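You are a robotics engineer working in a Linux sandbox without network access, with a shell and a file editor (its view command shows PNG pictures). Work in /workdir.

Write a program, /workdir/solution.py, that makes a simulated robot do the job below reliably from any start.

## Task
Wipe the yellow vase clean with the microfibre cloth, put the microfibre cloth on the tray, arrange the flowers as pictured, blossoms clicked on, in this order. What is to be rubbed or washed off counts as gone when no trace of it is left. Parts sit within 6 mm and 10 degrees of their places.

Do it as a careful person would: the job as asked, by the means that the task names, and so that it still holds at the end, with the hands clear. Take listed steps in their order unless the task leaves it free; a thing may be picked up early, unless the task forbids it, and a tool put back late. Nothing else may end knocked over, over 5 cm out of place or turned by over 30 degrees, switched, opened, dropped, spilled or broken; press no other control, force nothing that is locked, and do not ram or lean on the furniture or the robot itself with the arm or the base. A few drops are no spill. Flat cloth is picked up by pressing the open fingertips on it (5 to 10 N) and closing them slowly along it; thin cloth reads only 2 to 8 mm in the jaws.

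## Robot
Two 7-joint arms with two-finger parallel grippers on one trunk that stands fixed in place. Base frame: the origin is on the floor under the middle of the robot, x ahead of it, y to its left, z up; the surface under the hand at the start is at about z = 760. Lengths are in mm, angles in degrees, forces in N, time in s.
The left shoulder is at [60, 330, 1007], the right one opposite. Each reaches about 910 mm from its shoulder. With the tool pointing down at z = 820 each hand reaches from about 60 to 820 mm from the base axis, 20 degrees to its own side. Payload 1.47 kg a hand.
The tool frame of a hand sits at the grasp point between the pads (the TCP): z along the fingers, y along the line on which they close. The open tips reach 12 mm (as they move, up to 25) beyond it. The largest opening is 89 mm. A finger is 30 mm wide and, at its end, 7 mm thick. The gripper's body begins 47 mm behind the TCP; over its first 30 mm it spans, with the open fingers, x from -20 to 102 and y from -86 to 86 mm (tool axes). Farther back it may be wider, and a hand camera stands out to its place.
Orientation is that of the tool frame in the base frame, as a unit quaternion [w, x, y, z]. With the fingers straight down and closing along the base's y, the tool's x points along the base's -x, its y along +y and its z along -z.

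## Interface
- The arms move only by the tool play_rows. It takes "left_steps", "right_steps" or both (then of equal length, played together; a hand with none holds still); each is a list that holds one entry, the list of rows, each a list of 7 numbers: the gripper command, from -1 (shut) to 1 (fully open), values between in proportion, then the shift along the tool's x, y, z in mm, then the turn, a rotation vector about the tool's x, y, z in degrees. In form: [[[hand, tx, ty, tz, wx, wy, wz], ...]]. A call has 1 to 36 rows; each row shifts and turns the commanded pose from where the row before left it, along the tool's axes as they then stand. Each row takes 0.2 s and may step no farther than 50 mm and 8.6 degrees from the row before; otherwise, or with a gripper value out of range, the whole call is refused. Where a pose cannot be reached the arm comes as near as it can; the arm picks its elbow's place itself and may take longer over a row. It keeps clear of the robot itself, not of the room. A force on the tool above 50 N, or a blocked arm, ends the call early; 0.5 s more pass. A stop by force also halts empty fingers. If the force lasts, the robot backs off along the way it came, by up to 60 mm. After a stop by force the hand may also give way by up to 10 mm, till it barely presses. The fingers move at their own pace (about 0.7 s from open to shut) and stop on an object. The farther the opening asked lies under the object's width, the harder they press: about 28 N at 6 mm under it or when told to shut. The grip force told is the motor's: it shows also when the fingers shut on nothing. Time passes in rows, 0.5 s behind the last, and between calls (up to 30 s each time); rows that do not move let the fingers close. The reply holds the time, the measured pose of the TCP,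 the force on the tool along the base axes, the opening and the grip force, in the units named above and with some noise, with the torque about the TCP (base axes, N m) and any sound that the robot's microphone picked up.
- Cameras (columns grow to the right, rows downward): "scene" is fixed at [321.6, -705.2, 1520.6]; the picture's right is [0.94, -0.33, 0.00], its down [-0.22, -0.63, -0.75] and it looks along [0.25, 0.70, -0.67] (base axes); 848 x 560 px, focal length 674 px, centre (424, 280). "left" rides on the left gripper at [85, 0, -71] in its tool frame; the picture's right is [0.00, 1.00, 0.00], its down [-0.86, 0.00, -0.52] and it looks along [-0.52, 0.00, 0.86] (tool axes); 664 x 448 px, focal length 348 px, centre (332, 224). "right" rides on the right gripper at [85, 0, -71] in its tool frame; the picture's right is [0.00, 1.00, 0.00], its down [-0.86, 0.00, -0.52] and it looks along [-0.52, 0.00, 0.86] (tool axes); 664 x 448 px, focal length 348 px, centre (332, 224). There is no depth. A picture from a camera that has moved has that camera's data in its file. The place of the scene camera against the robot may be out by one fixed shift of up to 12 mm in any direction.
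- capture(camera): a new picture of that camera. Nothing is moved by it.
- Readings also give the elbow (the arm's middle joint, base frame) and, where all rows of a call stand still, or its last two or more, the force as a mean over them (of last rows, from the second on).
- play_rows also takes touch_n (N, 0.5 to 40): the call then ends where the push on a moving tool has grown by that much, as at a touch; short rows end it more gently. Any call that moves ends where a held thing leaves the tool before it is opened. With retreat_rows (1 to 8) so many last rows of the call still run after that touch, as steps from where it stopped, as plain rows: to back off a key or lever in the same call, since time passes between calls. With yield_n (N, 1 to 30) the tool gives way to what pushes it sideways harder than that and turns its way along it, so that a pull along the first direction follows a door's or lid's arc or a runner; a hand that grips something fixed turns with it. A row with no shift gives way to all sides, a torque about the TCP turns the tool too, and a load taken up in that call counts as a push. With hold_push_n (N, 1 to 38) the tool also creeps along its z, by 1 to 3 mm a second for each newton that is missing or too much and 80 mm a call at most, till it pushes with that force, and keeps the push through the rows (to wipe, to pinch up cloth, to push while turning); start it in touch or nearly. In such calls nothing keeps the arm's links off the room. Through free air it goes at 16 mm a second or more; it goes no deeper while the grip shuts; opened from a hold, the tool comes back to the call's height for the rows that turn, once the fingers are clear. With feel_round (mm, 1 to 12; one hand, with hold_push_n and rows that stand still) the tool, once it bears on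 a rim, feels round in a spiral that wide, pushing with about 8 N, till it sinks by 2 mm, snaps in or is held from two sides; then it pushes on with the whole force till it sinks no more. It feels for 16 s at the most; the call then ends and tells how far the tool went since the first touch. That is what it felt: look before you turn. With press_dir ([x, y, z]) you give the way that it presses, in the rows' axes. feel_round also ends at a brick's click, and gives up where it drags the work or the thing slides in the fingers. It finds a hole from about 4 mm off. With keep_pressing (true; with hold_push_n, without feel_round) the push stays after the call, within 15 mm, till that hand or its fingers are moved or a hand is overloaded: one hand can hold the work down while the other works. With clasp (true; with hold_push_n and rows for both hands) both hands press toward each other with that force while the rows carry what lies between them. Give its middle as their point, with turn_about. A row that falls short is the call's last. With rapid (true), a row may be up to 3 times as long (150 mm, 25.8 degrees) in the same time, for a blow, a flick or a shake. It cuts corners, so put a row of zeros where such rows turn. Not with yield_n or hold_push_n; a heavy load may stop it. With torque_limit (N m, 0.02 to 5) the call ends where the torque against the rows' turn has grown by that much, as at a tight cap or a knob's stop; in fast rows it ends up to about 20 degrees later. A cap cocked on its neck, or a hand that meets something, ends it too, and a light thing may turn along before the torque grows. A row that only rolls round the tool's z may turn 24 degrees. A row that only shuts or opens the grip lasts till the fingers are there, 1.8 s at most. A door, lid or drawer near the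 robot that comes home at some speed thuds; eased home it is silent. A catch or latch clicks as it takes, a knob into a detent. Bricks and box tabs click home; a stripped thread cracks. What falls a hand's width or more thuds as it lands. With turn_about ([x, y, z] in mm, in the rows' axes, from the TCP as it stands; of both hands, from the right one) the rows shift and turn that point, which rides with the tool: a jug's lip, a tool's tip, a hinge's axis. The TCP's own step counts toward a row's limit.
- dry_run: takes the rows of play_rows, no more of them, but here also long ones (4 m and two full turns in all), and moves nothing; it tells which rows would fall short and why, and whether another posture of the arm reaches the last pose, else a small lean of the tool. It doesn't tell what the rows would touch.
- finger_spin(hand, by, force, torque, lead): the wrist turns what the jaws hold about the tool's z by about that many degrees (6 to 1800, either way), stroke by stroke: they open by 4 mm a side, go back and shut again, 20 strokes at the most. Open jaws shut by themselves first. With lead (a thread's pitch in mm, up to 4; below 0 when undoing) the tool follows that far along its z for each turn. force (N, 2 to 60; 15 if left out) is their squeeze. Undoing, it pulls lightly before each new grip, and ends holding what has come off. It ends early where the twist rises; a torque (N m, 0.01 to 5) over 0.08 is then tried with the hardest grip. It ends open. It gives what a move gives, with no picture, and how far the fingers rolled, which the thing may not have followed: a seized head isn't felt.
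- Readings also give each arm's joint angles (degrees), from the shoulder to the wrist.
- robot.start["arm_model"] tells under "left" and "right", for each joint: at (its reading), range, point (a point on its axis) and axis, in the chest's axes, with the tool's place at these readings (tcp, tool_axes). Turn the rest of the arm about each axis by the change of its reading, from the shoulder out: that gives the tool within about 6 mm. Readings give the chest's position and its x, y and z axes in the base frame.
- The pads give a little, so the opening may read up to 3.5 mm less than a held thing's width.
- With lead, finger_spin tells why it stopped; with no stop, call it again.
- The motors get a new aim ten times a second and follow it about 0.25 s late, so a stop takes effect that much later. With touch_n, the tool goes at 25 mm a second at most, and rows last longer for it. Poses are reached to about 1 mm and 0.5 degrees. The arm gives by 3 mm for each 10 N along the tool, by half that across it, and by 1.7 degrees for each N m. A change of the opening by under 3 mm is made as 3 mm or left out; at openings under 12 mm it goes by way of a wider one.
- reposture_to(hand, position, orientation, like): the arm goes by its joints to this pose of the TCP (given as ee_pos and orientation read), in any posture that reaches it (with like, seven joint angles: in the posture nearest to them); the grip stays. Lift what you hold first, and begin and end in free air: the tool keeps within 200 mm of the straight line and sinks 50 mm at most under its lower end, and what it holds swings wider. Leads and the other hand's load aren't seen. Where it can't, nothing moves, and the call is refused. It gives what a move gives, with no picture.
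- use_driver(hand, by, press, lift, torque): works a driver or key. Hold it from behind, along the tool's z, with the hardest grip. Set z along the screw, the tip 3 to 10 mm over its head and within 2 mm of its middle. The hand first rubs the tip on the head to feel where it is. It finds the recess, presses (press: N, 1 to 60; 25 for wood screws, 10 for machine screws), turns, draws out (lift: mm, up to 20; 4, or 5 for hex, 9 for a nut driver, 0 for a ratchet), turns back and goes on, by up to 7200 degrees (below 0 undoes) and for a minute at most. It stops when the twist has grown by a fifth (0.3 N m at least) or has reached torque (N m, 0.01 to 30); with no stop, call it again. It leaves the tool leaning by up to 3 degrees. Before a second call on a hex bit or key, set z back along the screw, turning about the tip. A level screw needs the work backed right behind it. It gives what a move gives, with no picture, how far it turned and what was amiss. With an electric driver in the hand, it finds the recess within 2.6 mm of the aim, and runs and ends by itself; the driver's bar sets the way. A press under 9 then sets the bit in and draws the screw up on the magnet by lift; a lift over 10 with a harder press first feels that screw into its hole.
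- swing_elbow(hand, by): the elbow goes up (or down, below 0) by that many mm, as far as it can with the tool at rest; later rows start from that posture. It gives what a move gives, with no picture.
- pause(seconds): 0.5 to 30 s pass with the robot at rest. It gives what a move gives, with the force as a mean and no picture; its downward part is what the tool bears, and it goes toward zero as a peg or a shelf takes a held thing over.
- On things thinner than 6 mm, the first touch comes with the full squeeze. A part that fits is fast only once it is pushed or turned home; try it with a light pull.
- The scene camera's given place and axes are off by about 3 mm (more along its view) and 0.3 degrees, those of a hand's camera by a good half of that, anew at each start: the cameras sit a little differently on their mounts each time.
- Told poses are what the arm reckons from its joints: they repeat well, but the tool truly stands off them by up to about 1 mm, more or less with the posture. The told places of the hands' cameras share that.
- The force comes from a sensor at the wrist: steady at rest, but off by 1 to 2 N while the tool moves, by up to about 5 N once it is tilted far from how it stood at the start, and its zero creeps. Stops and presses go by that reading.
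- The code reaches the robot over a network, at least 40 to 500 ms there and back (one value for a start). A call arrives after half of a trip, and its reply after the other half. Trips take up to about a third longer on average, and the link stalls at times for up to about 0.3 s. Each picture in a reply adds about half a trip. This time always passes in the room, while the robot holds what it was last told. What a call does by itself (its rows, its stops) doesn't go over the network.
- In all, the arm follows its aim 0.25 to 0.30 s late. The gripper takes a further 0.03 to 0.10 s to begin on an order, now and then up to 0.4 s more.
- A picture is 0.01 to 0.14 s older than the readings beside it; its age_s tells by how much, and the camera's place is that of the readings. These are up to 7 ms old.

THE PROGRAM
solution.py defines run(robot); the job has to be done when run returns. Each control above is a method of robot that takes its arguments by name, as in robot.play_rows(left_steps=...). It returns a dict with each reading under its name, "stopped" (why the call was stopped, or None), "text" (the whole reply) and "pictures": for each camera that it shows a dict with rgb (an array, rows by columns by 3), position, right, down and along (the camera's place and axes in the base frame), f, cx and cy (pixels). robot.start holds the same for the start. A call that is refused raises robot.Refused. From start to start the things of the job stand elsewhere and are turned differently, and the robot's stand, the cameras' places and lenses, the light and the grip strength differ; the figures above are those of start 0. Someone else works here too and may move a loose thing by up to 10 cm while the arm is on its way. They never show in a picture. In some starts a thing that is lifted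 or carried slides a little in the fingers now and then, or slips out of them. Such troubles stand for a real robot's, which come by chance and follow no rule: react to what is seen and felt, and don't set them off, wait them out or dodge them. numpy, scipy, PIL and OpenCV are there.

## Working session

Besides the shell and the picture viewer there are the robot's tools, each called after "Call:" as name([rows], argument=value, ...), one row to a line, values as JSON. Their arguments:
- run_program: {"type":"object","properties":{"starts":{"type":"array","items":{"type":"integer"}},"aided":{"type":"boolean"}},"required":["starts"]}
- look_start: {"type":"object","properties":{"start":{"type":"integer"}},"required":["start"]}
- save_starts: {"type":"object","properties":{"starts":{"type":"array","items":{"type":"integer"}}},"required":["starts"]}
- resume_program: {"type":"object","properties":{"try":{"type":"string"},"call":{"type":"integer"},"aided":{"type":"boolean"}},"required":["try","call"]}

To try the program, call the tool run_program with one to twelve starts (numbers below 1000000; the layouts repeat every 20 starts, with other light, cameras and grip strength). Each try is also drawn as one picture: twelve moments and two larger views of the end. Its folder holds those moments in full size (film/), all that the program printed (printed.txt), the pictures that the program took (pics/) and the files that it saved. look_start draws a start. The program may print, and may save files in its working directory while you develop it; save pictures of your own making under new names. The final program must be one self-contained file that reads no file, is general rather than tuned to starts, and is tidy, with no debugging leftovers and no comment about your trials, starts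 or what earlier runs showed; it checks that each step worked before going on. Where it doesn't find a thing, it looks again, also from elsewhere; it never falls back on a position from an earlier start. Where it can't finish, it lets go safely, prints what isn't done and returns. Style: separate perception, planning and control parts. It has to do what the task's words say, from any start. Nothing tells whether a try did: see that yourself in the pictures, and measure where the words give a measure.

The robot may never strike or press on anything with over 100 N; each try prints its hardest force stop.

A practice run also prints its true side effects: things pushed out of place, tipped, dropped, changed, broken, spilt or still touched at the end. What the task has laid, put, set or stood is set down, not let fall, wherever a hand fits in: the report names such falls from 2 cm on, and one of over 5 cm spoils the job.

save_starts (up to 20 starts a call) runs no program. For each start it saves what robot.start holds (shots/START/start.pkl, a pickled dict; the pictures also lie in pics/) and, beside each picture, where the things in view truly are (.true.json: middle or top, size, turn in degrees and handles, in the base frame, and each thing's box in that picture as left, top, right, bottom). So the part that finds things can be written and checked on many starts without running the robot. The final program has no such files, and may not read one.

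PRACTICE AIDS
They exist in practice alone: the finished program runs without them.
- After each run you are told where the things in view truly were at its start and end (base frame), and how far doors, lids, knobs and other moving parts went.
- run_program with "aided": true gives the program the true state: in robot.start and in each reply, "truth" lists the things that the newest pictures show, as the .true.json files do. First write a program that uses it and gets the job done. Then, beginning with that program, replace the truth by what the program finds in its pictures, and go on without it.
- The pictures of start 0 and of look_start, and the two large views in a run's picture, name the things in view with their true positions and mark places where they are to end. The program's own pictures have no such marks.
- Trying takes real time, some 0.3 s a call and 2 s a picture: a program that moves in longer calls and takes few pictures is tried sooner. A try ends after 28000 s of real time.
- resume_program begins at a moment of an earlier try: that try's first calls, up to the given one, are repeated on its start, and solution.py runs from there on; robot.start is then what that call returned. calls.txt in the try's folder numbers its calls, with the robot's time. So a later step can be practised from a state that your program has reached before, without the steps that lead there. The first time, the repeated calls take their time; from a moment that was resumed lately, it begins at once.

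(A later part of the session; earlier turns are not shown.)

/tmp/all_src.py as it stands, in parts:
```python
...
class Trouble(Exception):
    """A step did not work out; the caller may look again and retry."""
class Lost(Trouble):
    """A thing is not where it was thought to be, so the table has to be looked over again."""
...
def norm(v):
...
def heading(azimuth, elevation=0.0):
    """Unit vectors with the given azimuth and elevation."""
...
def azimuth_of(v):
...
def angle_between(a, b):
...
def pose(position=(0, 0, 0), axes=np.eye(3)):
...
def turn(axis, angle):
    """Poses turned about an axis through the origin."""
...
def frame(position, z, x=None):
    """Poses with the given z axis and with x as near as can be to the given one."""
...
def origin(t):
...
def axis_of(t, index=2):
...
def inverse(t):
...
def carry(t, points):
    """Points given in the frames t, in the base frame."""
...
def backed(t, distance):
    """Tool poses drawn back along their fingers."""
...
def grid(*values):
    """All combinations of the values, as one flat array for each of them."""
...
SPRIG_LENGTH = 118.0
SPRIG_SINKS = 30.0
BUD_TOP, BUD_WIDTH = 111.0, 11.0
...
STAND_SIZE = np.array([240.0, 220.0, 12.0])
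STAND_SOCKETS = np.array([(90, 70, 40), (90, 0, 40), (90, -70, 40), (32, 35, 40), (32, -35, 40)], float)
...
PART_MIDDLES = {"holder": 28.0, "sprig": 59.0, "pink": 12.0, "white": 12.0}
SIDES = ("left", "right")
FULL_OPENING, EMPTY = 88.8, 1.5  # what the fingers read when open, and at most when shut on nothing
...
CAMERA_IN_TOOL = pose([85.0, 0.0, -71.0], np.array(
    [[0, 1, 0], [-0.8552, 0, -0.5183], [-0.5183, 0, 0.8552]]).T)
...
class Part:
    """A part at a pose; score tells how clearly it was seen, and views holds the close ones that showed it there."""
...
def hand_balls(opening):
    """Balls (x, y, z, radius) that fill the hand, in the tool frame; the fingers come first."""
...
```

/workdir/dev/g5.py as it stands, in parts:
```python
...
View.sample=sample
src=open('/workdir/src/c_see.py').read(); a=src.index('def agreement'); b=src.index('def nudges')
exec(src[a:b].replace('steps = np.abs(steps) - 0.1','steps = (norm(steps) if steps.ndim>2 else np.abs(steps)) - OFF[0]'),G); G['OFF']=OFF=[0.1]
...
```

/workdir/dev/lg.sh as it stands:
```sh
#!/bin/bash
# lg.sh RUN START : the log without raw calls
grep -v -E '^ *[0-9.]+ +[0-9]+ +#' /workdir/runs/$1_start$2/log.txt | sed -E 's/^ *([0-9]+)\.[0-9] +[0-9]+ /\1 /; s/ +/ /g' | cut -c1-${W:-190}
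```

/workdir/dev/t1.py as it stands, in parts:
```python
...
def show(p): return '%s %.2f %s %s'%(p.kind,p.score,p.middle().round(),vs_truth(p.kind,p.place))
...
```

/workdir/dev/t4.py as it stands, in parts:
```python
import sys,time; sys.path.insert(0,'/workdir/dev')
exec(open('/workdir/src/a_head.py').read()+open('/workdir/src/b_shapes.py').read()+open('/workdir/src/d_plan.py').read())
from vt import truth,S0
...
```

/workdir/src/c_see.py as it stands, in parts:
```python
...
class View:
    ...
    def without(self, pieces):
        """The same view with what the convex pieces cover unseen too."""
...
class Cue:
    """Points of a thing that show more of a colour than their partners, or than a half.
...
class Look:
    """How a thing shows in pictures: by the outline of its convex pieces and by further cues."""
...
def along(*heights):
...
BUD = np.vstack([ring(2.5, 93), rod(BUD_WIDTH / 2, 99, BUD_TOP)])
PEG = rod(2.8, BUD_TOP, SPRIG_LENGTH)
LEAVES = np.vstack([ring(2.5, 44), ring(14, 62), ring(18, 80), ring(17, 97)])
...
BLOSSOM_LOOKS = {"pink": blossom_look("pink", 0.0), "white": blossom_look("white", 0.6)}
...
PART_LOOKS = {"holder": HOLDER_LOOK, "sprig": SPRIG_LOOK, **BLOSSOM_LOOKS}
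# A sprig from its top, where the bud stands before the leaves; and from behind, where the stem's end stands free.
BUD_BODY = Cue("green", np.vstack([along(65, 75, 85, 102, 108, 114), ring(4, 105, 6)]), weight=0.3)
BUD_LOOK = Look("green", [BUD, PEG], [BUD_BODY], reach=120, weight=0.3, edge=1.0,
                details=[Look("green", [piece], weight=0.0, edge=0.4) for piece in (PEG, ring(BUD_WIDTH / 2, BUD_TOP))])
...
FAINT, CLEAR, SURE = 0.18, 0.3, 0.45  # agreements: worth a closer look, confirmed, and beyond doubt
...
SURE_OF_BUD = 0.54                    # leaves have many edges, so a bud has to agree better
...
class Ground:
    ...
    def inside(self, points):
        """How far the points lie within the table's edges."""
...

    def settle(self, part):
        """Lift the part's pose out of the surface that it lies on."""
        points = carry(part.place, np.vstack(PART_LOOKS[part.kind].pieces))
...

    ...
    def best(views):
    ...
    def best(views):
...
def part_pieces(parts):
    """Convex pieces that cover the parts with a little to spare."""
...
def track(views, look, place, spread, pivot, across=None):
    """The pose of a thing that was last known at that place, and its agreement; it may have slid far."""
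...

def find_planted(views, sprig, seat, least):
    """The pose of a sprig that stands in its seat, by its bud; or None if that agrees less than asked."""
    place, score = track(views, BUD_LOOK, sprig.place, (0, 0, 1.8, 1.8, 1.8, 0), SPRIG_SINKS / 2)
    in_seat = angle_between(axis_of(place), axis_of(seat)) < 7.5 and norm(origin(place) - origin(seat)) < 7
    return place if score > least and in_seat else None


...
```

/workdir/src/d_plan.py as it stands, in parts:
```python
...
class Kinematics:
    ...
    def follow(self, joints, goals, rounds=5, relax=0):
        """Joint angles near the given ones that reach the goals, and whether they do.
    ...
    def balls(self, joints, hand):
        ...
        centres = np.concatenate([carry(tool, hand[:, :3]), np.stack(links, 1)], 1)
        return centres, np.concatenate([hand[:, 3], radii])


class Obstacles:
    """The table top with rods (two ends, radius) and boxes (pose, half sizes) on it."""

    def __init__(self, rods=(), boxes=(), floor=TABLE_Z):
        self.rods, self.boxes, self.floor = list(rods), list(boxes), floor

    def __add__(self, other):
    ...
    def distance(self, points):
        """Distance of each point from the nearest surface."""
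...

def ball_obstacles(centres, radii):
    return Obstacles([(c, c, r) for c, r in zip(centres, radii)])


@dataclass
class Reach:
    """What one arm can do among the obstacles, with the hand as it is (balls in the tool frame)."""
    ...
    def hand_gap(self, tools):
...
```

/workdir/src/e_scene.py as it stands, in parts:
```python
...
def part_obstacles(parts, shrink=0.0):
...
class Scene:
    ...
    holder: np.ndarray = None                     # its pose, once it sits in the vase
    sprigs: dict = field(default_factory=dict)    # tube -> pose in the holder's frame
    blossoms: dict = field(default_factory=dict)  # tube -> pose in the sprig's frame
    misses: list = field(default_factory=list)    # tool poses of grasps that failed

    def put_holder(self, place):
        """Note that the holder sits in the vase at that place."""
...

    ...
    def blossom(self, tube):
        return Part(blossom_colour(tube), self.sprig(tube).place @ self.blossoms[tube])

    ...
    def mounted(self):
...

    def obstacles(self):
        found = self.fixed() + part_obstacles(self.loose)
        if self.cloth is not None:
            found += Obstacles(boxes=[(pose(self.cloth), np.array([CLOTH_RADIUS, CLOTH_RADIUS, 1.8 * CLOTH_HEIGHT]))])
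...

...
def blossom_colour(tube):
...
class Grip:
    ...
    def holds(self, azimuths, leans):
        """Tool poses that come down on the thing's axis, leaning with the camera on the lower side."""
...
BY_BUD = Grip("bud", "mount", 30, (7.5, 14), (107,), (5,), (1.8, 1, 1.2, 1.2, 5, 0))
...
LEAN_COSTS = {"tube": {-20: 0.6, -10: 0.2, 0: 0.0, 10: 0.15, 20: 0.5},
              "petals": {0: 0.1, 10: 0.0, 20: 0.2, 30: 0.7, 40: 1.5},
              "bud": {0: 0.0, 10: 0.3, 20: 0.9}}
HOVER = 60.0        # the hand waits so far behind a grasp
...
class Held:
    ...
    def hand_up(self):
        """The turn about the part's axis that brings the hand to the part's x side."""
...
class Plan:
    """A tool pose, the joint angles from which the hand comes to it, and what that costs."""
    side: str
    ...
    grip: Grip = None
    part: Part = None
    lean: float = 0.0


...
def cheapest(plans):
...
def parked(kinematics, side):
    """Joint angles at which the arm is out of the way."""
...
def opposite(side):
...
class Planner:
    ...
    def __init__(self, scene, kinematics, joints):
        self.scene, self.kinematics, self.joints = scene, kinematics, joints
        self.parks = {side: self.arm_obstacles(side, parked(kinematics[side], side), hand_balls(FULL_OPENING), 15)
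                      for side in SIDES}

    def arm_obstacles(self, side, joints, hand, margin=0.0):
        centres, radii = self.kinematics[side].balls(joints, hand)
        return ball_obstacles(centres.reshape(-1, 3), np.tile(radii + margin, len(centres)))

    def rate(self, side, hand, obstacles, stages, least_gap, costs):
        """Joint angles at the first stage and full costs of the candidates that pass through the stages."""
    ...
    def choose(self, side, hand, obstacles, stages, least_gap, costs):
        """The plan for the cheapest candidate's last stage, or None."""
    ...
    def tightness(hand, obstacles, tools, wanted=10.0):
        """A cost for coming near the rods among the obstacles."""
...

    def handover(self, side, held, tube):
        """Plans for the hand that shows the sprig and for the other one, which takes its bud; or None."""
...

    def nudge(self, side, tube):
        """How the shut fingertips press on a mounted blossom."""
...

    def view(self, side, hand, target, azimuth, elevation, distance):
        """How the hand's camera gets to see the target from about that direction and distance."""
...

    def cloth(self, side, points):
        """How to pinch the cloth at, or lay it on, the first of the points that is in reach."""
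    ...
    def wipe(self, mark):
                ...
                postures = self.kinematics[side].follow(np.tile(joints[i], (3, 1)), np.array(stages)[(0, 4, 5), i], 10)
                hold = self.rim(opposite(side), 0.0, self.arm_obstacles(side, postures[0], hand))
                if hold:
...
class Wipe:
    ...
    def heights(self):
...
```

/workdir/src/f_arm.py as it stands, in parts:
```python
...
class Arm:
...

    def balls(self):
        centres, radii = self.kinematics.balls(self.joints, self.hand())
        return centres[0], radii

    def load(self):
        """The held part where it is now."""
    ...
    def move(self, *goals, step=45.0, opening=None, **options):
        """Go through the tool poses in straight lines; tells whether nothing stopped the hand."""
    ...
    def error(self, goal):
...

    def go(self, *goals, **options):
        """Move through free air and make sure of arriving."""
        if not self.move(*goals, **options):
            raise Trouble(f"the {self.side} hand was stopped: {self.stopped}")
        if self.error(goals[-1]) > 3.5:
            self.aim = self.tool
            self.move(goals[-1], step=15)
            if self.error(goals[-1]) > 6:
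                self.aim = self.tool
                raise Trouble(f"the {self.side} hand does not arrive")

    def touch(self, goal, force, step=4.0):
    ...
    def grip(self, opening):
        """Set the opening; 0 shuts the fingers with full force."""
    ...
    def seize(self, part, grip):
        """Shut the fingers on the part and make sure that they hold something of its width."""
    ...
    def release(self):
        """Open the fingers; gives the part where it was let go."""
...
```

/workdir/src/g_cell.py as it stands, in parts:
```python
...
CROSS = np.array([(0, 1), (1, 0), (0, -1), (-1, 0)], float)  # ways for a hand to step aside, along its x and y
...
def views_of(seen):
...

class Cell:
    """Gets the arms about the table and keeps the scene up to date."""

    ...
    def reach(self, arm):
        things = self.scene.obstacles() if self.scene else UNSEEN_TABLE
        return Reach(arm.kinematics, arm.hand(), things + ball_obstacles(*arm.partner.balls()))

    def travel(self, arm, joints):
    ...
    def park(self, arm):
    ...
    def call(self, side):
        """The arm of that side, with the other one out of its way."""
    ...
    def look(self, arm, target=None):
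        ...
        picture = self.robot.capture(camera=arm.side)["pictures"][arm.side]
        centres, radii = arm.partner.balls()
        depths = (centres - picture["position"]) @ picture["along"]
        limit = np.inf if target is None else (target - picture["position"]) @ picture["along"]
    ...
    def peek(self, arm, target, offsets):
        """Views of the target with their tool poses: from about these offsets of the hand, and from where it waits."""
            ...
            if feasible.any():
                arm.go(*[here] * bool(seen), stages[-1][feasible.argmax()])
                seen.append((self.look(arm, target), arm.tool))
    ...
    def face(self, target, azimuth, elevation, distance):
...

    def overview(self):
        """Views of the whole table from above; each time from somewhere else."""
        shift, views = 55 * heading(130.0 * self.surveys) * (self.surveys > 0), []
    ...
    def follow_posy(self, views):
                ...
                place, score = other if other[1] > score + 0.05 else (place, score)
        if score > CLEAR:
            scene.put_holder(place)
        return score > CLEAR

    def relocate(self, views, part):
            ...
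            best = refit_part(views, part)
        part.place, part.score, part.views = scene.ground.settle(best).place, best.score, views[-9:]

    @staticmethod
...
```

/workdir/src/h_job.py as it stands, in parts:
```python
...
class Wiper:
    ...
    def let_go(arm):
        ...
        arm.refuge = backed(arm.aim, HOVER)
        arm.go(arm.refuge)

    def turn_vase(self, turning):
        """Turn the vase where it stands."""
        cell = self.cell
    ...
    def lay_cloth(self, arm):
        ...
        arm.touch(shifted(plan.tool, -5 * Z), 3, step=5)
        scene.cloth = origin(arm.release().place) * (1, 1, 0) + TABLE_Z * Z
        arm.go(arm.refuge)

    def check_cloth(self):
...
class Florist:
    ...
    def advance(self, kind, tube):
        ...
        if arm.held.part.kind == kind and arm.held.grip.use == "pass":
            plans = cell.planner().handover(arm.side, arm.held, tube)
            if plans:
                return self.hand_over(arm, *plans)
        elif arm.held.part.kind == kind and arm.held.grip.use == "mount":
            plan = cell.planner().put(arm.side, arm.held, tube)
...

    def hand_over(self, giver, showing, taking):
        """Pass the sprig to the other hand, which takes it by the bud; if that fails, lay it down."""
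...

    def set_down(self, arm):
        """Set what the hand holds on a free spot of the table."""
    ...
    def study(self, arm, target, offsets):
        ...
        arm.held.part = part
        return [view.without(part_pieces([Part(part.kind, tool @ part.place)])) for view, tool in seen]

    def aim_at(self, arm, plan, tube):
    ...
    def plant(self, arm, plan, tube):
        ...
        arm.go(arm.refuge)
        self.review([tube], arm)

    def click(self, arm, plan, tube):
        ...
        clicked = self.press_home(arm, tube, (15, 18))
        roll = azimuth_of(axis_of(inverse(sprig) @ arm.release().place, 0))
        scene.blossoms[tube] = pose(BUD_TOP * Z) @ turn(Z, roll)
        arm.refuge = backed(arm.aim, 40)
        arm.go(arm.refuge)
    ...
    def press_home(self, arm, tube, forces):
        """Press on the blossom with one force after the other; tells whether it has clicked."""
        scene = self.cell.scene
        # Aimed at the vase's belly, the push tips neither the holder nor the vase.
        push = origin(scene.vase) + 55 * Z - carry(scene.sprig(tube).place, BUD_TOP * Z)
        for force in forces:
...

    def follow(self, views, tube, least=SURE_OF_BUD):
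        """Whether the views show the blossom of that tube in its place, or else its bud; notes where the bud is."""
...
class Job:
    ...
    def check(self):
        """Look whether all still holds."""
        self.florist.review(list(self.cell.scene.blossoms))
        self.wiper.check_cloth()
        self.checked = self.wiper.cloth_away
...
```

View /workdir/start0/pics/000_scene.png

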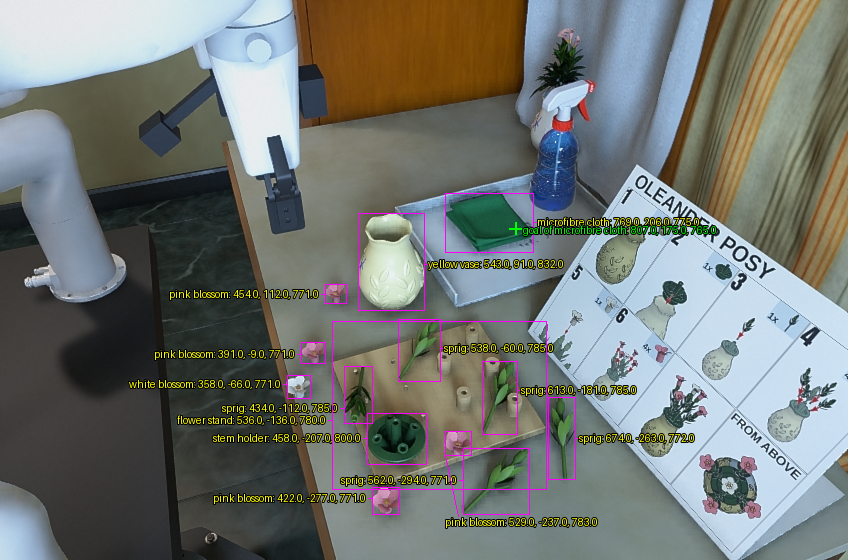

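```bash
cd /workdir; W=135 dev/lg.sh 019 150 | awk '$1>=365 && $1<400 || $1>=505 && $1<560 || $1>=975' | cut -c1-135; echo ======; W=135 dev/lg.sh 019 108 | awk '$1>=95 && $1<150'
```

```text
367 fit21 find_planted BUD_LOOK 4@79 0.74 d [0.2, -0.6, 0.4] [-1.8, 4.3, -1.5] err [ 0.6 -2.2 1.6] tilt 23/23
367 PICK sprig 4
367 pick -> l stem22 c2.9 [310, -117, 787] t0 a82
378 relocate -> fit22 sprig 0.67 [ 298. -133. 775.] err [-2.2 0.5 2.2] tilt 79/79
378 pick -> l stem22 c2.2 [312, -103, 787] t0 a79
383 touch -> False 0.67 
384 seize -> left stem 4.9
386 HAND_OVER l c0.1 [351, -246, 861] t19 r c0.4 [353, -340, 893] t65 
399 fit23 hand_over BUD_LOOK 4@87 0.51 d [2.4, 8.0, 0.5] [8.4, -6.6, -59.7] err [11.3 10.9 14.1] tilt 92/111
399 SET_DOWN left
505 touch -> True 7.31 
513 fit29 find_planted BUD_LOOK 4@106 0.70 d [-0.4, 0.4, 0.3] [2.7, -2.8, -1.5] err [-2.4 3.8 2. ] tilt 22/22
513 PICK sprig 3
513 pick -> none
513 PRINT Trouble: no sprig is seen within reach.
513 SURVEY
539 fit30 near Pholder 8@114 0.34 d [2.0, -5.4, 0.3] [2.0, -5.4, 0.3] err [ 0.2 -2.2 2. ] tilt 0/0
539 fit31 near Pholder 8@114 0.31 d [-0.4, -0.6, 0.3] [-0.4, -0.6, 0.3] err [-0.2 -2.3 2. ] tilt 0/0
539 survey -> sp 0.57 wh 0.65 wh 0.21 pi 0.48 pi 0.52 pi 0.47 pi 0.32
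539 PICK sprig 3
539 pick -> l stem22 c2.9 [559, 9, 801] t0 a89
978 fit62 find_held Hpink 5@216 0.61 d [-2.0, 1.6, -1.6] [-1.5, 2.9, -1.7] err [0.8 1.8 1.6] tilt 21/20
978 fit63 find_planted BUD_LOOK 5@216 0.74 d [-0.5, -0.1, -0.1] [3.1, 0.3, 1.0] err [ 0.8 -1.5 0.8] tilt 21/23
984 touch -> True 6.44 
985 press -> 15 [458.8, 94.0, 1021.8] snap
995 fit64 follow Ppink 4@220 0.58 d [1.6, -1.0, -1.2] [1.2, -1.8, -1.5] err [2. 1.5 2.3] tilt 23/23
995 CHECK
1011 fit65 follow Pwhite 4@224 0.13 d [-2.7, -0.0, -1.1] [-3.1, -0.1, -1.1] err [-12.4 -14.7 0.3] tilt 6/3
1011 fit66 follow Ppink 4@224 0.55 d [1.7, 4.0, -0.4] [2.5, 4.9, -0.9] err [-1.7 0.4 1.6] tilt 24/23
1011 fit67 follow Ppink 4@224 0.71 d [5.0, 2.0, 0.0] [5.9, 1.8, 0.4] err [-1.2 -1.7 0.8] tilt 23/23
1011 fit68 follow Ppink 4@224 0.62 d [2.0, 6.6, 1.0] [2.6, 7.4, 1.2] err [-2.9 -0.1 1.3] tilt 24/23
1011 fit69 follow Ppink 4@224 0.60 d [-1.6, -0.8, -2.4] [-1.6, -1.2, -2.5] err [-1. 1.9 1.2] tilt 22/23
1011 fit70 near Pholder 4@224 0.35 d [0.7, 1.4, -0.3] [0.7, 1.4, -0.3] err [ 0.4 -0.5 1. ] tilt 0/0
1011 fit71 near Pholder 4@224 0.35 d [0.2, -1.0, -0.3] [0.2, -1.0, -0.3] err [ 0.4 -0.3 1.1] tilt 0/0
1011 fit72 follow Pwhite 4@224 0.13 d [-3.3, -1.5, -1.0] [-3.6, -1.7, -1.0] err [-12.4 -14.6 0.1] tilt 6/3
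1023 fit73 follow Pwhite 4@228 0.09 d [0.6, -0.6, 0.4] [0.3, -0.0, 0.4] err [ -8.5 -13.3 1.5] tilt 5/3
1023 fit74 near Pholder 4@228 0.35 d [1.6, 0.1, -0.1] [1.6, 0.1, -0.1] err [ 2. -0.4 0.9] tilt 0/0
1023 fit75 near Pholder 4@228 0.36 d [0.0, -2.4, -0.2] [0.0, -2.4, -0.2] err [ 1.9 -0.3 0.8] tilt 0/0
1023 fit76 follow Pwhite 4@228 0.09 d [-1.0, -0.8, 0.2] [-1.1, -0.3, 0.2] err [ -8.4 -13.4 1.2] tilt 5/3
1042 fit77 follow Pwhite 4@232 0.16 d [-0.7, -2.6, 0.1] [-1.2, -3.2, 0.0] err [ -8.3 -15.8 1.1] tilt 7/3
1042 fit78 near Pholder 4@232 0.33 d [-5.1, 2.4, 0.2] [-5.1, 2.4, 0.2] err [-3.1 2.1 1.2] tilt 0/0
1042 fit79 near Pholder 4@232 0.09 d [1.1, 0.2, 0.3] [1.1, 0.2, 0.3] err [-4.4 0.1 1.2] tilt 0/0
1042 fit80 follow Pwhite 4@232 0.16 d [-1.7, 4.2, 2.4] [-1.7, 4.2, 2.4] err [-14.1 -6.2 3.7] tilt 5/3
1042 PRINT Trouble: a flower is not seen in its place.
1042 SURVEY
1070 fit81 near Pholder 8@240 0.25 d [2.5, -4.7, 1.0] [2.5, -4.7, 1.0] err [-0.6 -2.6 2.1] tilt 0/0
1070 fit82 near Pholder 8@240 0.14 d [-0.1, -0.1, 0.7] [-0.1, -0.1, 0.7] err [-0.1 -2. 1.9] tilt 0/0
1070 survey -> wh 0.20
1070 PICK white 0
1070 pick -> l sides50 c9.7 [680, 297, 792] t0 a72
1100 PRINT Trouble: the white blossom is not where it was seen.
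1100 PICK white 0
1100 PRINT Trouble: no white blossom is seen within reach.
1100 ENOUGH
1100 END
======
106 relocate -> fit4 sprig 0.56 [ 445. -276. 774.] err [3.1 0.5 1.1] tilt 78/81
106 pick -> r bud30 c1.8 [480, -331, 795] t58 a20
111 touch -> False 0.51 
112 seize -> right bud 11.7
113 PRINT Trouble: the sprig has slipped out of the right hand.
113 SURVEY
140 fit5 near Pholder 8@30 0.56 d [0.1, 0.4, -0.6] [0.1, 0.4, -0.6] err [-0. 0.8 1.2] tilt 0/0
140 survey -> sp 0.62 sp 0.56 sp 0.45 sp 0.35 sp 0.39 wh 0.38 wh 0.29 pi 0.50 pi 0.45 pi 0.43 pi 0.41
140 PICK sprig 0
140 pick -> r bud30 c2.0 [436, -352, 794] t62 a20
```

```bash
cd /workdir; for s in 150 108; do echo "== $s"; W=125 dev/lg.sh 019 $s | awk '/PICK white/{f=1} f' | grep -E "seize|SET_DOWN|touch -> True|press|follow|find_pl|Trouble|NUDGE" | sed -E 's/ d \[[^]]*\] \[[^]]*\]//; s/fit[0-9]+ //; s/find_planted BUD_LOOK/bud/; s/err.*//' | tr '\n' '|' ; echo; done
```

```text
== 150
673 seize -> left petals 31.5|685 bud 5@144 0.64 |691 touch -> True 8.86 |692 press -> 15 [497.0, 131.4, 1052.7] snap|702 follow Pwhite 4@148 0.74 |718 seize -> left petals 31.5|731 bud 5@157 0.77 |736 touch -> True 7.35 |738 press -> 15 [551.3, 186.8, 1023.0] snap|749 follow Ppink 4@161 0.73 |766 seize -> left sides 32.9|768 SET_DOWN left|775 touch -> True 7.48 snap|790 seize -> left petals 31.5|804 bud 5@175 0.71 |810 touch -> True 7.3 |811 press -> 15 [456.5, 185.4, 1021.5] snap|821 follow Ppink 4@179 0.71 |842 seize -> right petals 31.5|852 bud 5@188 0.58 |858 touch -> True 7.44 |859 press -> 15 [555.0, 85.3, 1017.3] snap|870 follow Ppink 4@192 0.66 |937 seize -> left sides 33.2|939 SET_DOWN left|947 touch -> True 6.92 snap|963 seize -> left petals 31.5|978 bud 5@216 0.74 |984 touch -> True 6.44 |985 press -> 15 [458.8, 94.0, 1021.8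] snap|995 follow Ppink 4@220 0.58 |1011 follow Pwhite 4@224 0.13 |1011 follow Ppink 4@224 0.55 |1011 follow Ppink 4@224 0.71 |1011 follow Ppink 4@224 0.62 |1011 follow Ppink 4@224 0.60 |1011 follow Pwhite 4@224 0.13 |1023 follow Pwhite 4@228 0.09 |1023 follow Pwhite 4@228 0.09 |1042 follow Pwhite 4@232 0.16 |1042 follow Pwhite 4@232 0.16 |1042 PRINT Trouble: a flower is not seen in its place.|1100 PRINT Trouble: the white blossom is not where it was seen.|1100 PRINT Trouble: no white blossom is seen within reach.|
== 108
640 seize -> left petals 31.6|653 bud 5@141 0.67 |658 touch -> True 8.16 |660 press -> 15 [387.8, 121.9, 1053.6] snap|669 follow Pwhite 4@145 0.57 |683 seize -> left petals 31.6|694 bud 5@154 0.72 |699 touch -> True 7.91 |701 press -> 15 [429.5, 181.7, 1020.0] snap|710 follow Ppink 4@158 0.62 |727 seize -> left petals 31.6|739 bud 5@167 0.75 |744 touch -> True 7.57 |746 press -> 15 [327.8, 170.6, 1023.9] snap|754 follow Ppink 4@171 0.74 |773 seize -> right petals 31.6|783 bud 5@180 0.66 |789 touch -> True 7.82 |790 press -> 15 [436.0, 81.7, 1020.7] snap|801 follow Ppink 4@184 0.46 |850 seize -> right petals 31.6|861 bud 5@200 0.67 |866 touch -> True 7.3 |868 press -> 15 [330.1, 82.9, 1024.3] snap|876 follow Ppink 4@204 0.56 |887 follow Pwhite 4@208 0.08 |887 follow Ppink 4@208 0.63 |887 follow Ppink 4@208 0.75 |887 follow Ppink 4@208 0.68 |887 follow Ppink 4@208 0.61 |887 follow Pwhite 4@208 0.60 |
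```

```bash
cd /workdir; awk '$1>=110 && $1<=114.5' runs/019_start108/log.txt | cut -c1-170; for s in 150 108; do dev/lg.sh 019 $s | grep " near " | awk '{printf "%s ", $6}'; echo; done; cd dev; for s in 150 108 141 143; do python mv.py 019 $s | head -20 | cut -c1-110 | tr '\n' '|' | cut -c1-900; echo; done
```

```text
 111.0   322    #71 play r [479.6, -331.3, 795.5] F [0.2, 0.2, -0.3] w 29.6 q [-25, 41, 8, 99, 29, 90, -152] {'touch_n': 4}  
 111.0   322   touch -> False 0.51 
 112.1   325    #72 play r [479.5, -331.4, 795.4] F [0.2, 0.2, -0.3] w 11.7 q [-25, 41, 8, 99, 29, 90, -152]   
 112.1   325   seize -> right bud 11.7
 113.5   329    #73 play r [480.0, -331.7, 855.2] F [0.1, 0.2, -0.3] w 0.0 q [-26, 34, 9, 99, 29, 95, -149]   stopped in row 3 (right hand): the held thing left the tool;
 113.5   329 PRINT Trouble: the sprig has slipped out of the right hand.
 113.5   329 SURVEY
0.77 0.59 0.63 0.69 0.34 0.31 0.50 0.30 0.22 0.35 0.35 0.35 0.36 0.33 0.09 0.25 0.14 
0.56 0.75 0.60 0.63 0.56 0.50 0.24 0.07 0.22 0.15 0.40 0.41 

shot 7 -> 8 stem holder [ 228 -204  788] 0 -> [ 249 -273  788] 0|shot 22 -> 23 sprig [ 442 -276  773] 81 -> [ 404 -292  772] 81|shot 47 -> 48 sprig [391 -64 792] 102 -> [387 -63 794] 109|shot 34 -> 51 sprig [ 404 -292  772] 81 -> [ 339 -304  784] 109|

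shot 66 -> 67 sprig [ 678 -225  771] 81 -> [ 677 -215  782] 109|
```

```bash
cd /workdir/src; cp -r ../src ../src_bak3; python - <<'E'
def edit(f,*pairs):
    s=open(f).read()
    for a,b in pairs:
        assert s.count(a)==1,(f,a,s.count(a))
        s=s.replace(a,b)
    open(f,'w').write(s)

edit('c_see.py',
('''# A sprig from its top, where the bud stands before the leaves; and from behind, where the stem's end stands free.
''','''# A sprig from its side, where its top stands free; from its top, where the bud stands before the leaves;
# and from behind, where the stem's end stands free.
TOP_LOOK = Look("green", [BUD, PEG], [Cue("green", along(*range(58, 98, 4)), weight=0.3),
                                      Cue("green", along(*range(101, 117, 2)), along(*range(123, 139, 2)), 0.4)],
                [LEAVES], reach=120, edge=0.3, details=[Look("green", [PEG], covers=[BUD], weight=0.5)])
'''),
('''    def settle(self, part):
''','''    def socket_of(self, part):
        """The pose in which the part would stand upright in a socket of the stand, if it is a sprig in one."""
        seats = self.stand @ pose(STAND_SOCKETS * (1, 1, 0) + STAND_SIZE * Z)
        gaps = norm((origin(seats) - carry(part.place, SPRIG_SINKS * Z))[:, :2])
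        return seats[gaps.argmin()] if part.kind == "sprig" and axis_of(part.place)[2] > 0.9 and gaps.min() < 15 else None

    def settle(self, part):
'''),
('''def find_planted(views, sprig, seat, least):
    """The pose of a sprig that stands in its seat, by its bud; or None if that agrees less than asked."""
    place, score = track(views, BUD_LOOK, sprig.place, (0, 0, 1.8, 1.8, 1.8, 0), SPRIG_SINKS / 2)
    in_seat = angle_between(axis_of(place), axis_of(seat)) < 7.5 and norm(origin(place) - origin(seat)) < 7
    return place if score > least and in_seat else None
''','''def find_planted(views, look, seat, least):
    """The pose of a sprig that stands in its seat, where it may lean; or None if it agrees less than asked."""
    place, score = track(views, look, seat, (0, 0, 1.5, 2.2, 2.2, 0), SPRIG_SINKS / 2)
    in_seat = angle_between(axis_of(place), axis_of(seat)) < 7.5 and norm(origin(place) - origin(seat)) < 6
    return place if score > least and in_seat else None


def find_crowned(views, colour, seat):
    """The pose of a sprig in its seat, by the blossom on it and turned as that is; or None."""
    look, crown = replace(BLOSSOM_LOOKS[colour], reach=120), pose(BUD_TOP * Z)
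    place, score = track(views, look, seat @ crown, (0, 0, 1.5, 2.5, 2.5, 16), SPRIG_SINKS / 2 - BUD_TOP)
    return place @ inverse(crown) if score > CLEAR and angle_between(axis_of(place), axis_of(seat)) < 10 else None


def find_shown(views, sprig, grip, closing):
    """A sprig that a hand holds from its side, by its top; it may have swung about the line of closing."""
    found = None
    for swing in (1, 4):
        spread = np.add(grip.slack, (1, 1, 1, 1, 0, 0)) * (1, 1, 1, 1, swing, 0)
        part = Part("sprig", *track(views, TOP_LOOK, sprig.place, spread, grip.heights[0], closing))
        found = part if found is None or part.score > found.score + 0.03 else found
    return found
'''))

edit('d_plan.py',
('''        return centres, np.concatenate([hand[:, 3], radii])
''','''        return centres, np.concatenate([hand[:, 3], radii])

    def obstacles(self, joints, hand, margin=0.0):
        """The arm as the other one has to keep clear of it; its own guard wants more room around the shoulder."""
        centres, radii = self.balls(joints, hand)
        balls = zip(centres.reshape(-1, 3), np.tile(radii + margin, len(centres)))
        column = (self.points[0] - 250 * Z, self.points[0] + 80 * Z, 140.0)
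        return Obstacles([column, *((centre, centre, radius) for centre, radius in balls)])
'''),
('''def ball_obstacles(centres, radii):
    return Obstacles([(c, c, r) for c, r in zip(centres, radii)])


''',''))

edit('e_scene.py',
('''        self.parks = {side: self.arm_obstacles(side, parked(kinematics[side], side), hand_balls(FULL_OPENING), 15)
                      for side in SIDES}

    def arm_obstacles(self, side, joints, hand, margin=0.0):
        centres, radii = self.kinematics[side].balls(joints, hand)
        return ball_obstacles(centres.reshape(-1, 3), np.tile(radii + margin, len(centres)))
''','''        self.parks = {side: arm.obstacles(parked(arm, side), hand_balls(FULL_OPENING), 15)
                      for side, arm in kinematics.items()}
'''),
("self.arm_obstacles(side, postures[0], hand))","self.kinematics[side].obstacles(postures[0], hand))"),
('''    sprigs: dict = field(default_factory=dict)    # tube -> pose in the holder's frame
    blossoms: dict = field(default_factory=dict)  # tube -> pose in the sprig's frame
''','''    sprigs: dict = field(default_factory=dict)    # tube -> pose in the holder's frame, turned as its blossom is
    blossoms: set = field(default_factory=set)    # the tubes whose sprigs bear one
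'''),
("self.sprig(tube).place @ self.blossoms[tube])","self.sprig(tube).place @ pose(BUD_TOP * Z))"),
)
s=open('e_scene.py').read()
i=s.index("    def handover(self"); j=s.index("    def nudge(self")
s=s[:i]+'''    def show(self, side, held, tube):
        """How the hand shows the sprig to the other one, which is to take its bud and plant it; or None."""
        other, obstacles = opposite(side), self.scene.obstacles()
        lean_costs = self.lean_costs(other, "sprig", tube)
        if np.isinf(min(lean_costs.values())):
            return None
        toward = np.sign(self.kinematics[other].points[0, 1])
        x, y, z, azimuths, elevations = grid(np.arange(280, 600, 70), np.arange(-280, 281, 80), (860, 930, 1010),
                                             toward * np.array([60, 90, 120]), (30, 55))
        places = (frame(np.stack([x, y, z], 1), heading(azimuths, elevations), Z)
                  @ held.hand_up() @ pose(-PART_MIDDLES["sprig"] * Z))
        over_table = self.scene.ground.inside(carry(places, along(0, SPRIG_LENGTH))).min(1) > 60
        tools = places @ inverse(held.part.place)
        joints, costs = self.rate(side, held.hand(), obstacles, [tools, backed(tools, HOVER)], 25,
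                                  np.where(over_table, (z - 860) / 200, np.inf))
        found = []
        for i in np.argsort(costs)[:min(40, np.isfinite(costs).sum())]:
            giver = self.kinematics[side].obstacles(joints[i], hand_balls(held.grip.opening))
            taking = self.take(other, places[i], giver, lean_costs)
            if taking:
                found.append(Plan(side, tools[i], joints[i], costs[i] + taking.cost))
            if len(found) == 8:
                break
        return cheapest(found)

    def take(self, side, sprig, giver, lean_costs):
        """How the hand takes the bud of a sprig that is shown to it, beside the giver's arm."""
        azimuths, leans = grid(np.arange(0, 360, 30), list(lean_costs))
        hand, tools, obstacles = hand_balls(BY_BUD.opening), sprig @ BY_BUD.holds(azimuths, leans), self.scene.obstacles()
        stages = [backed(tools, HOVER), backed(tools, 30), tools]
        room = Reach(self.kinematics[side], hand, obstacles).hand_gap(stages[0])
        costs = (np.array([lean_costs[lean] + LEAN_COSTS["bud"][lean] for lean in leans])
                 + np.clip(3 - room / 15, 0, 3) + self.tightness(hand, obstacles, tools, 50))
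        return self.choose(side, hand, obstacles + giver, stages, 12, costs)

'''+s[j:]
i=s.index("    def cloth(self, side")
s=s[:i]+'''    def flank(self, side, hand, sprig, others=Obstacles()):
        """How the hand's camera gets to see the top of a sprig from its side, past the fingers."""
        azimuths, elevations, distances, rolls = grid(np.arange(0, 360, 30), (5, 25), (185, 235), np.arange(0, 360, 30))
        target, out = carry(sprig, BUD_TOP * Z), heading(azimuths, elevations) @ sprig[:3, :3].T
        tools = frame(target + distances[:, None] * out, -out) @ turn(Z, rolls) @ turn(X, -10) @ inverse(CAMERA_IN_TOOL)
        obstacles = self.scene.obstacles() + others
        before = obstacles.distance(target + np.multiply.outer(np.arange(35, 180, 12), out)).min(0)
        greens = part_obstacles(self.scene.loose + self.scene.mounted())
        behind = greens.distance(target - np.multiply.outer(np.arange(35, 330, 12), out)).min(0)
        costs = (4 * np.clip(1 - before / 20, 0, 2) + np.clip(1 - behind / 20, 0, 1) + elevations / 60
                 + distances / 150 + angle_between(axis_of(tools), -Z) / 90)
        return self.choose(side, hand, obstacles, [tools], 30, costs)

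'''+s[i:]
s=s.replace("    part: Part = None\n    lean: float = 0.0\n","    part: Part = None\n")
open('e_scene.py','w').write(s)

edit('f_arm.py',
('''    def balls(self):
        centres, radii = self.kinematics.balls(self.joints, self.hand())
        return centres[0], radii
''','''    def obstacles(self):
        return self.kinematics.obstacles(self.joints, self.hand())
'''),
('''    def go(self, *goals, **options):
        """Move through free air and make sure of arriving."""
        if not self.move(*goals, **options):
            raise Trouble(f"the {self.side} hand was stopped: {self.stopped}")
        if self.error(goals[-1]) > 3.5:
            self.aim = self.tool
            self.move(goals[-1], step=15)
            if self.error(goals[-1]) > 6:
                self.aim = self.tool
                raise Trouble(f"the {self.side} hand does not arrive")
''','''    def head_for(self, *goals, **options):
        """Move through free air, as near to the last goal as the arm gets."""
        if not self.move(*goals, **options):
            raise Trouble(f"the {self.side} hand was stopped: {self.stopped}")
        if self.error(goals[-1]) > 3.5:
            self.aim = self.tool

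    def go(self, *goals, **options):
        """Move through free air and make sure of arriving."""
        self.head_for(*goals, **options)
        if self.error(goals[-1]) > 3.5:
            self.head_for(goals[-1], step=15)
        if self.error(goals[-1]) > 6:
            raise Trouble(f"the {self.side} hand does not arrive")
'''))

edit('g_cell.py',
("things + ball_obstacles(*arm.partner.balls()))","things + arm.partner.obstacles())"),
('''        centres, radii = arm.partner.balls()
''','''        (centres,), radii = arm.partner.kinematics.balls(arm.partner.joints, hand_balls(arm.partner.opening))
'''),
("                arm.go(*[here] * bool(seen), stages[-1][feasible.argmax()])","                arm.head_for(*[here] * bool(seen), stages[-1][feasible.argmax()])"),
('''    def overview(self):
''','''    def flank(self, arm, sprig, plan):
        """Views of the sprig's top from around the planned place beside it, with the hand's load blanked out."""
        self.travel(arm, plan.joints)
        seen = self.peek(arm, carry(sprig, BUD_TOP * Z), 55 * CROSS[:3])
        return past_load(seen, arm.held.part) if arm.held else views_of(seen)

    def overview(self):
'''),
('''class Cell:
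''','''def past_load(seen, part):
    """The views of a hand, without the part that sits so in its fingers."""
    return [view.without(part_pieces([Part(part.kind, tool @ part.place)])) for view, tool in seen]


class Cell:
'''),
('''        if score > CLEAR:
            scene.put_holder(place)
''','''        if score > (CLEAR if norm(origin(place) - origin(scene.holder)) > 10 else SURE):
            scene.put_holder(place)
'''),
('''        part.place, part.score, part.views = scene.ground.settle(best).place, best.score, views[-9:]
''','''        socket = scene.ground.socket_of(best)
        if socket is not None:  # from above, the leaves hide all but the bud
            leaning = find_planted(views, BUD_LOOK, socket, SURE_OF_BUD)
            best.place = socket if leaning is None else leaning
        part.place, part.score, part.views = scene.ground.settle(best).place, best.score, views[-9:]
'''))

s=open('h_job.py').read()
i=s.index("    def hand_over(self"); j=s.index("    def set_down(self")
s=s[:i]+'''    def hand_over(self, giver, showing, tube):
        """Pass the sprig to the other hand, which takes it by the bud; if that fails, lay it down."""
        cell, taker = self.cell, giver.partner
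        cell.park(taker)
        cell.travel(giver, showing.joints)
        taker.grip(FULL_OPENING)
        try:
            sprig = giver.load()
            plan = cell.planner().flank(taker.side, taker.hand(), sprig.place, giver.obstacles())
            if plan is None:
                raise Trouble("the bud cannot be looked at")
            sprig = find_shown(cell.flank(taker, sprig.place, plan), sprig, giver.held.grip, axis_of(giver.tool, 1))
            if sprig.score < SURE:
                raise Trouble("the bud is not made out in the hand")
            giver.held.part.place = inverse(giver.tool) @ sprig.place
            planner, fingers = cell.planner(), hand_balls(giver.held.grip.opening)
            plan = planner.take(taker.side, sprig.place, giver.kinematics.obstacles(giver.joints, fingers),
                                planner.lean_costs(taker.side, "sprig", tube))
            if plan is None:  # it has to be shown in another way
                return
            taker.grip(BY_BUD.opening)
            cell.travel(taker, plan.joints)
            self.close_in(taker, plan.tool)
            taker.seize(sprig, BY_BUD)
        except Trouble:
            cell.withdraw(taker)
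            self.set_down(giver)
            raise
        giver.release()
        taker.refuge, giver.refuge = taker.aim, backed(giver.aim, HOVER)
        giver.go(giver.refuge)

'''+s[j:]
i=s.index("    def follow(self, views"); j=s.index("# =====",i)
s=s[:i]+'''    def follow(self, views, tube, look=BUD_LOOK, least=SURE_OF_BUD):
        """Whether the views show the blossom of that tube in its place, or else its bud; notes how the sprig leans."""
        scene = self.cell.scene
        seat = scene.seats("sprig", tube)[0]
        if tube in scene.blossoms:
            place = find_crowned(views, blossom_colour(tube), seat)
        else:
            place = find_planted(views, look, seat, least)
        if place is not None:
            scene.sprigs[tube] = inverse(scene.holder) @ place
        return place is not None

    def seek(self, tube):
        """Look from other places for what was last mounted in the tube; strike it off if it is not there."""
        cell, scene = self.cell, self.cell.scene
        for azimuth in (180, 110, 250):
            sprig, views = scene.sprig(tube).place, []
            if tube in scene.blossoms or azimuth != 180:
                arm = cell.face(carry(sprig, BUD_TOP * Z), azimuth, 70 if tube in scene.blossoms else 25, 200)
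                plan = arm and Plan(arm.side, arm.aim, arm.joints, 0.0)
            else:
                plan = cheapest(cell.planner().flank(side, arm.hand(), sprig) for side, arm in cell.arms.items())
            if plan:
                views = cell.flank(cell.call(plan.side), sprig, plan)
                if self.follow(views, tube, TOP_LOOK, SURE) or (cell.follow_posy(views)
                                                                and self.follow(views, tube, TOP_LOOK, SURE)):
                    return
        if tube in scene.blossoms:
            scene.blossoms.remove(tube)
        else:
            del scene.sprigs[tube]
        raise Lost("a flower is not seen in its place")

    def review(self, arm, tubes):
        """Make sure of what was last mounted in the tubes: from the waiting hand, and then from elsewhere."""
        target = np.mean([carry(self.cell.scene.sprig(tube).place, BUD_TOP * Z) for tube in tubes], axis=0)
        views = views_of(self.cell.peek(arm, target, 35 * CROSS[:3])) if arm else []
        for tube in tubes:
            if not (views and self.follow(views, tube)):
                self.seek(tube)


'''+s[j:]
open('h_job.py','w').write(s)
edit('h_job.py',
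('''            plans = cell.planner().handover(arm.side, arm.held, tube)
            if plans:
                return self.hand_over(arm, *plans)
''','''            plan = cell.planner().show(arm.side, arm.held, tube)
            if plan:
                return self.hand_over(arm, plan, tube)
'''),
("        return [view.without(part_pieces([Part(part.kind, tool @ part.place)])) for view, tool in seen]\n","        return past_load(seen, part)\n"),
('''        arm.go(arm.refuge)
        self.review([tube], arm)

    def click(''','''        arm.go(arm.refuge)
        self.review(arm, [tube])

    def click('''),
('''        self.review([tube], arm)
        if not clicked:''','''        self.review(arm, [tube])
        if not clicked:'''),
("            self.review([tube], arm)\n","            self.review(arm, [tube])\n"),
('''        roll = azimuth_of(axis_of(inverse(sprig) @ arm.release().place, 0))
        scene.blossoms[tube] = pose(BUD_TOP * Z) @ turn(Z, roll)
''','''        arm.release()
        scene.blossoms.add(tube)
'''),
('''        self.florist.review(list(self.cell.scene.blossoms))
''','''        scene = self.cell.scene
        self.florist.review(self.cell.face(carry(scene.sprig(0).place, BUD_TOP * Z), 180, 70, 200), sorted(scene.blossoms))
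'''))
E
grep -n "def click" -A32 h_job.py | head -40
```

```text
378:    def click(self, arm, plan, tube):
379-        """Press the blossom onto the peg of its sprig."""
380-        cell, scene = self.cell, self.cell.scene
381-        views = self.study(arm, carry(scene.sprig(tube).place, BUD_TOP * Z), 35 * CROSS)
382-        if not self.follow(views, tube):
383-            cell.follow_posy(views)
384-            if not self.follow(views, tube, SURE):
385-                self.set_down(arm)
386-                self.review([tube])
387-                raise Trouble("the bud is not seen from the hand")
388-        tool, sprig = self.aim_at(arm, plan, tube), scene.sprig(tube).place
389-        if tool is None:
390-            return
391-        arm.heard = ""
392-        self.feel_in(arm, tool, axis_of(sprig), PEG_SINKS, 1.6 * PROBES, 2.0)
393-        clicked = self.press_home(arm, tube, (15, 18))
394-        arm.release()
395-        scene.blossoms.add(tube)
396-        arm.refuge = backed(arm.aim, 40)
397-        arm.go(arm.refuge)
398-        self.review(arm, [tube])
399-        if not clicked:
400-            self.nudge(tube)
401-
402-    def press_home(self, arm, tube, forces):
403-        """Press on the blossom with one force after the other; tells whether it has clicked."""
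404-        scene = self.cell.scene
405-        # Aimed at the vase's belly, the push tips neither the holder nor the vase.
406-        push = origin(scene.vase) + 55 * Z - carry(scene.sprig(tube).place, BUD_TOP * Z)
407-        for force in forces:
408-            if "snap" not in arm.heard:
409-                arm.press(force, push)
410-        return "snap" in arm.heard
```

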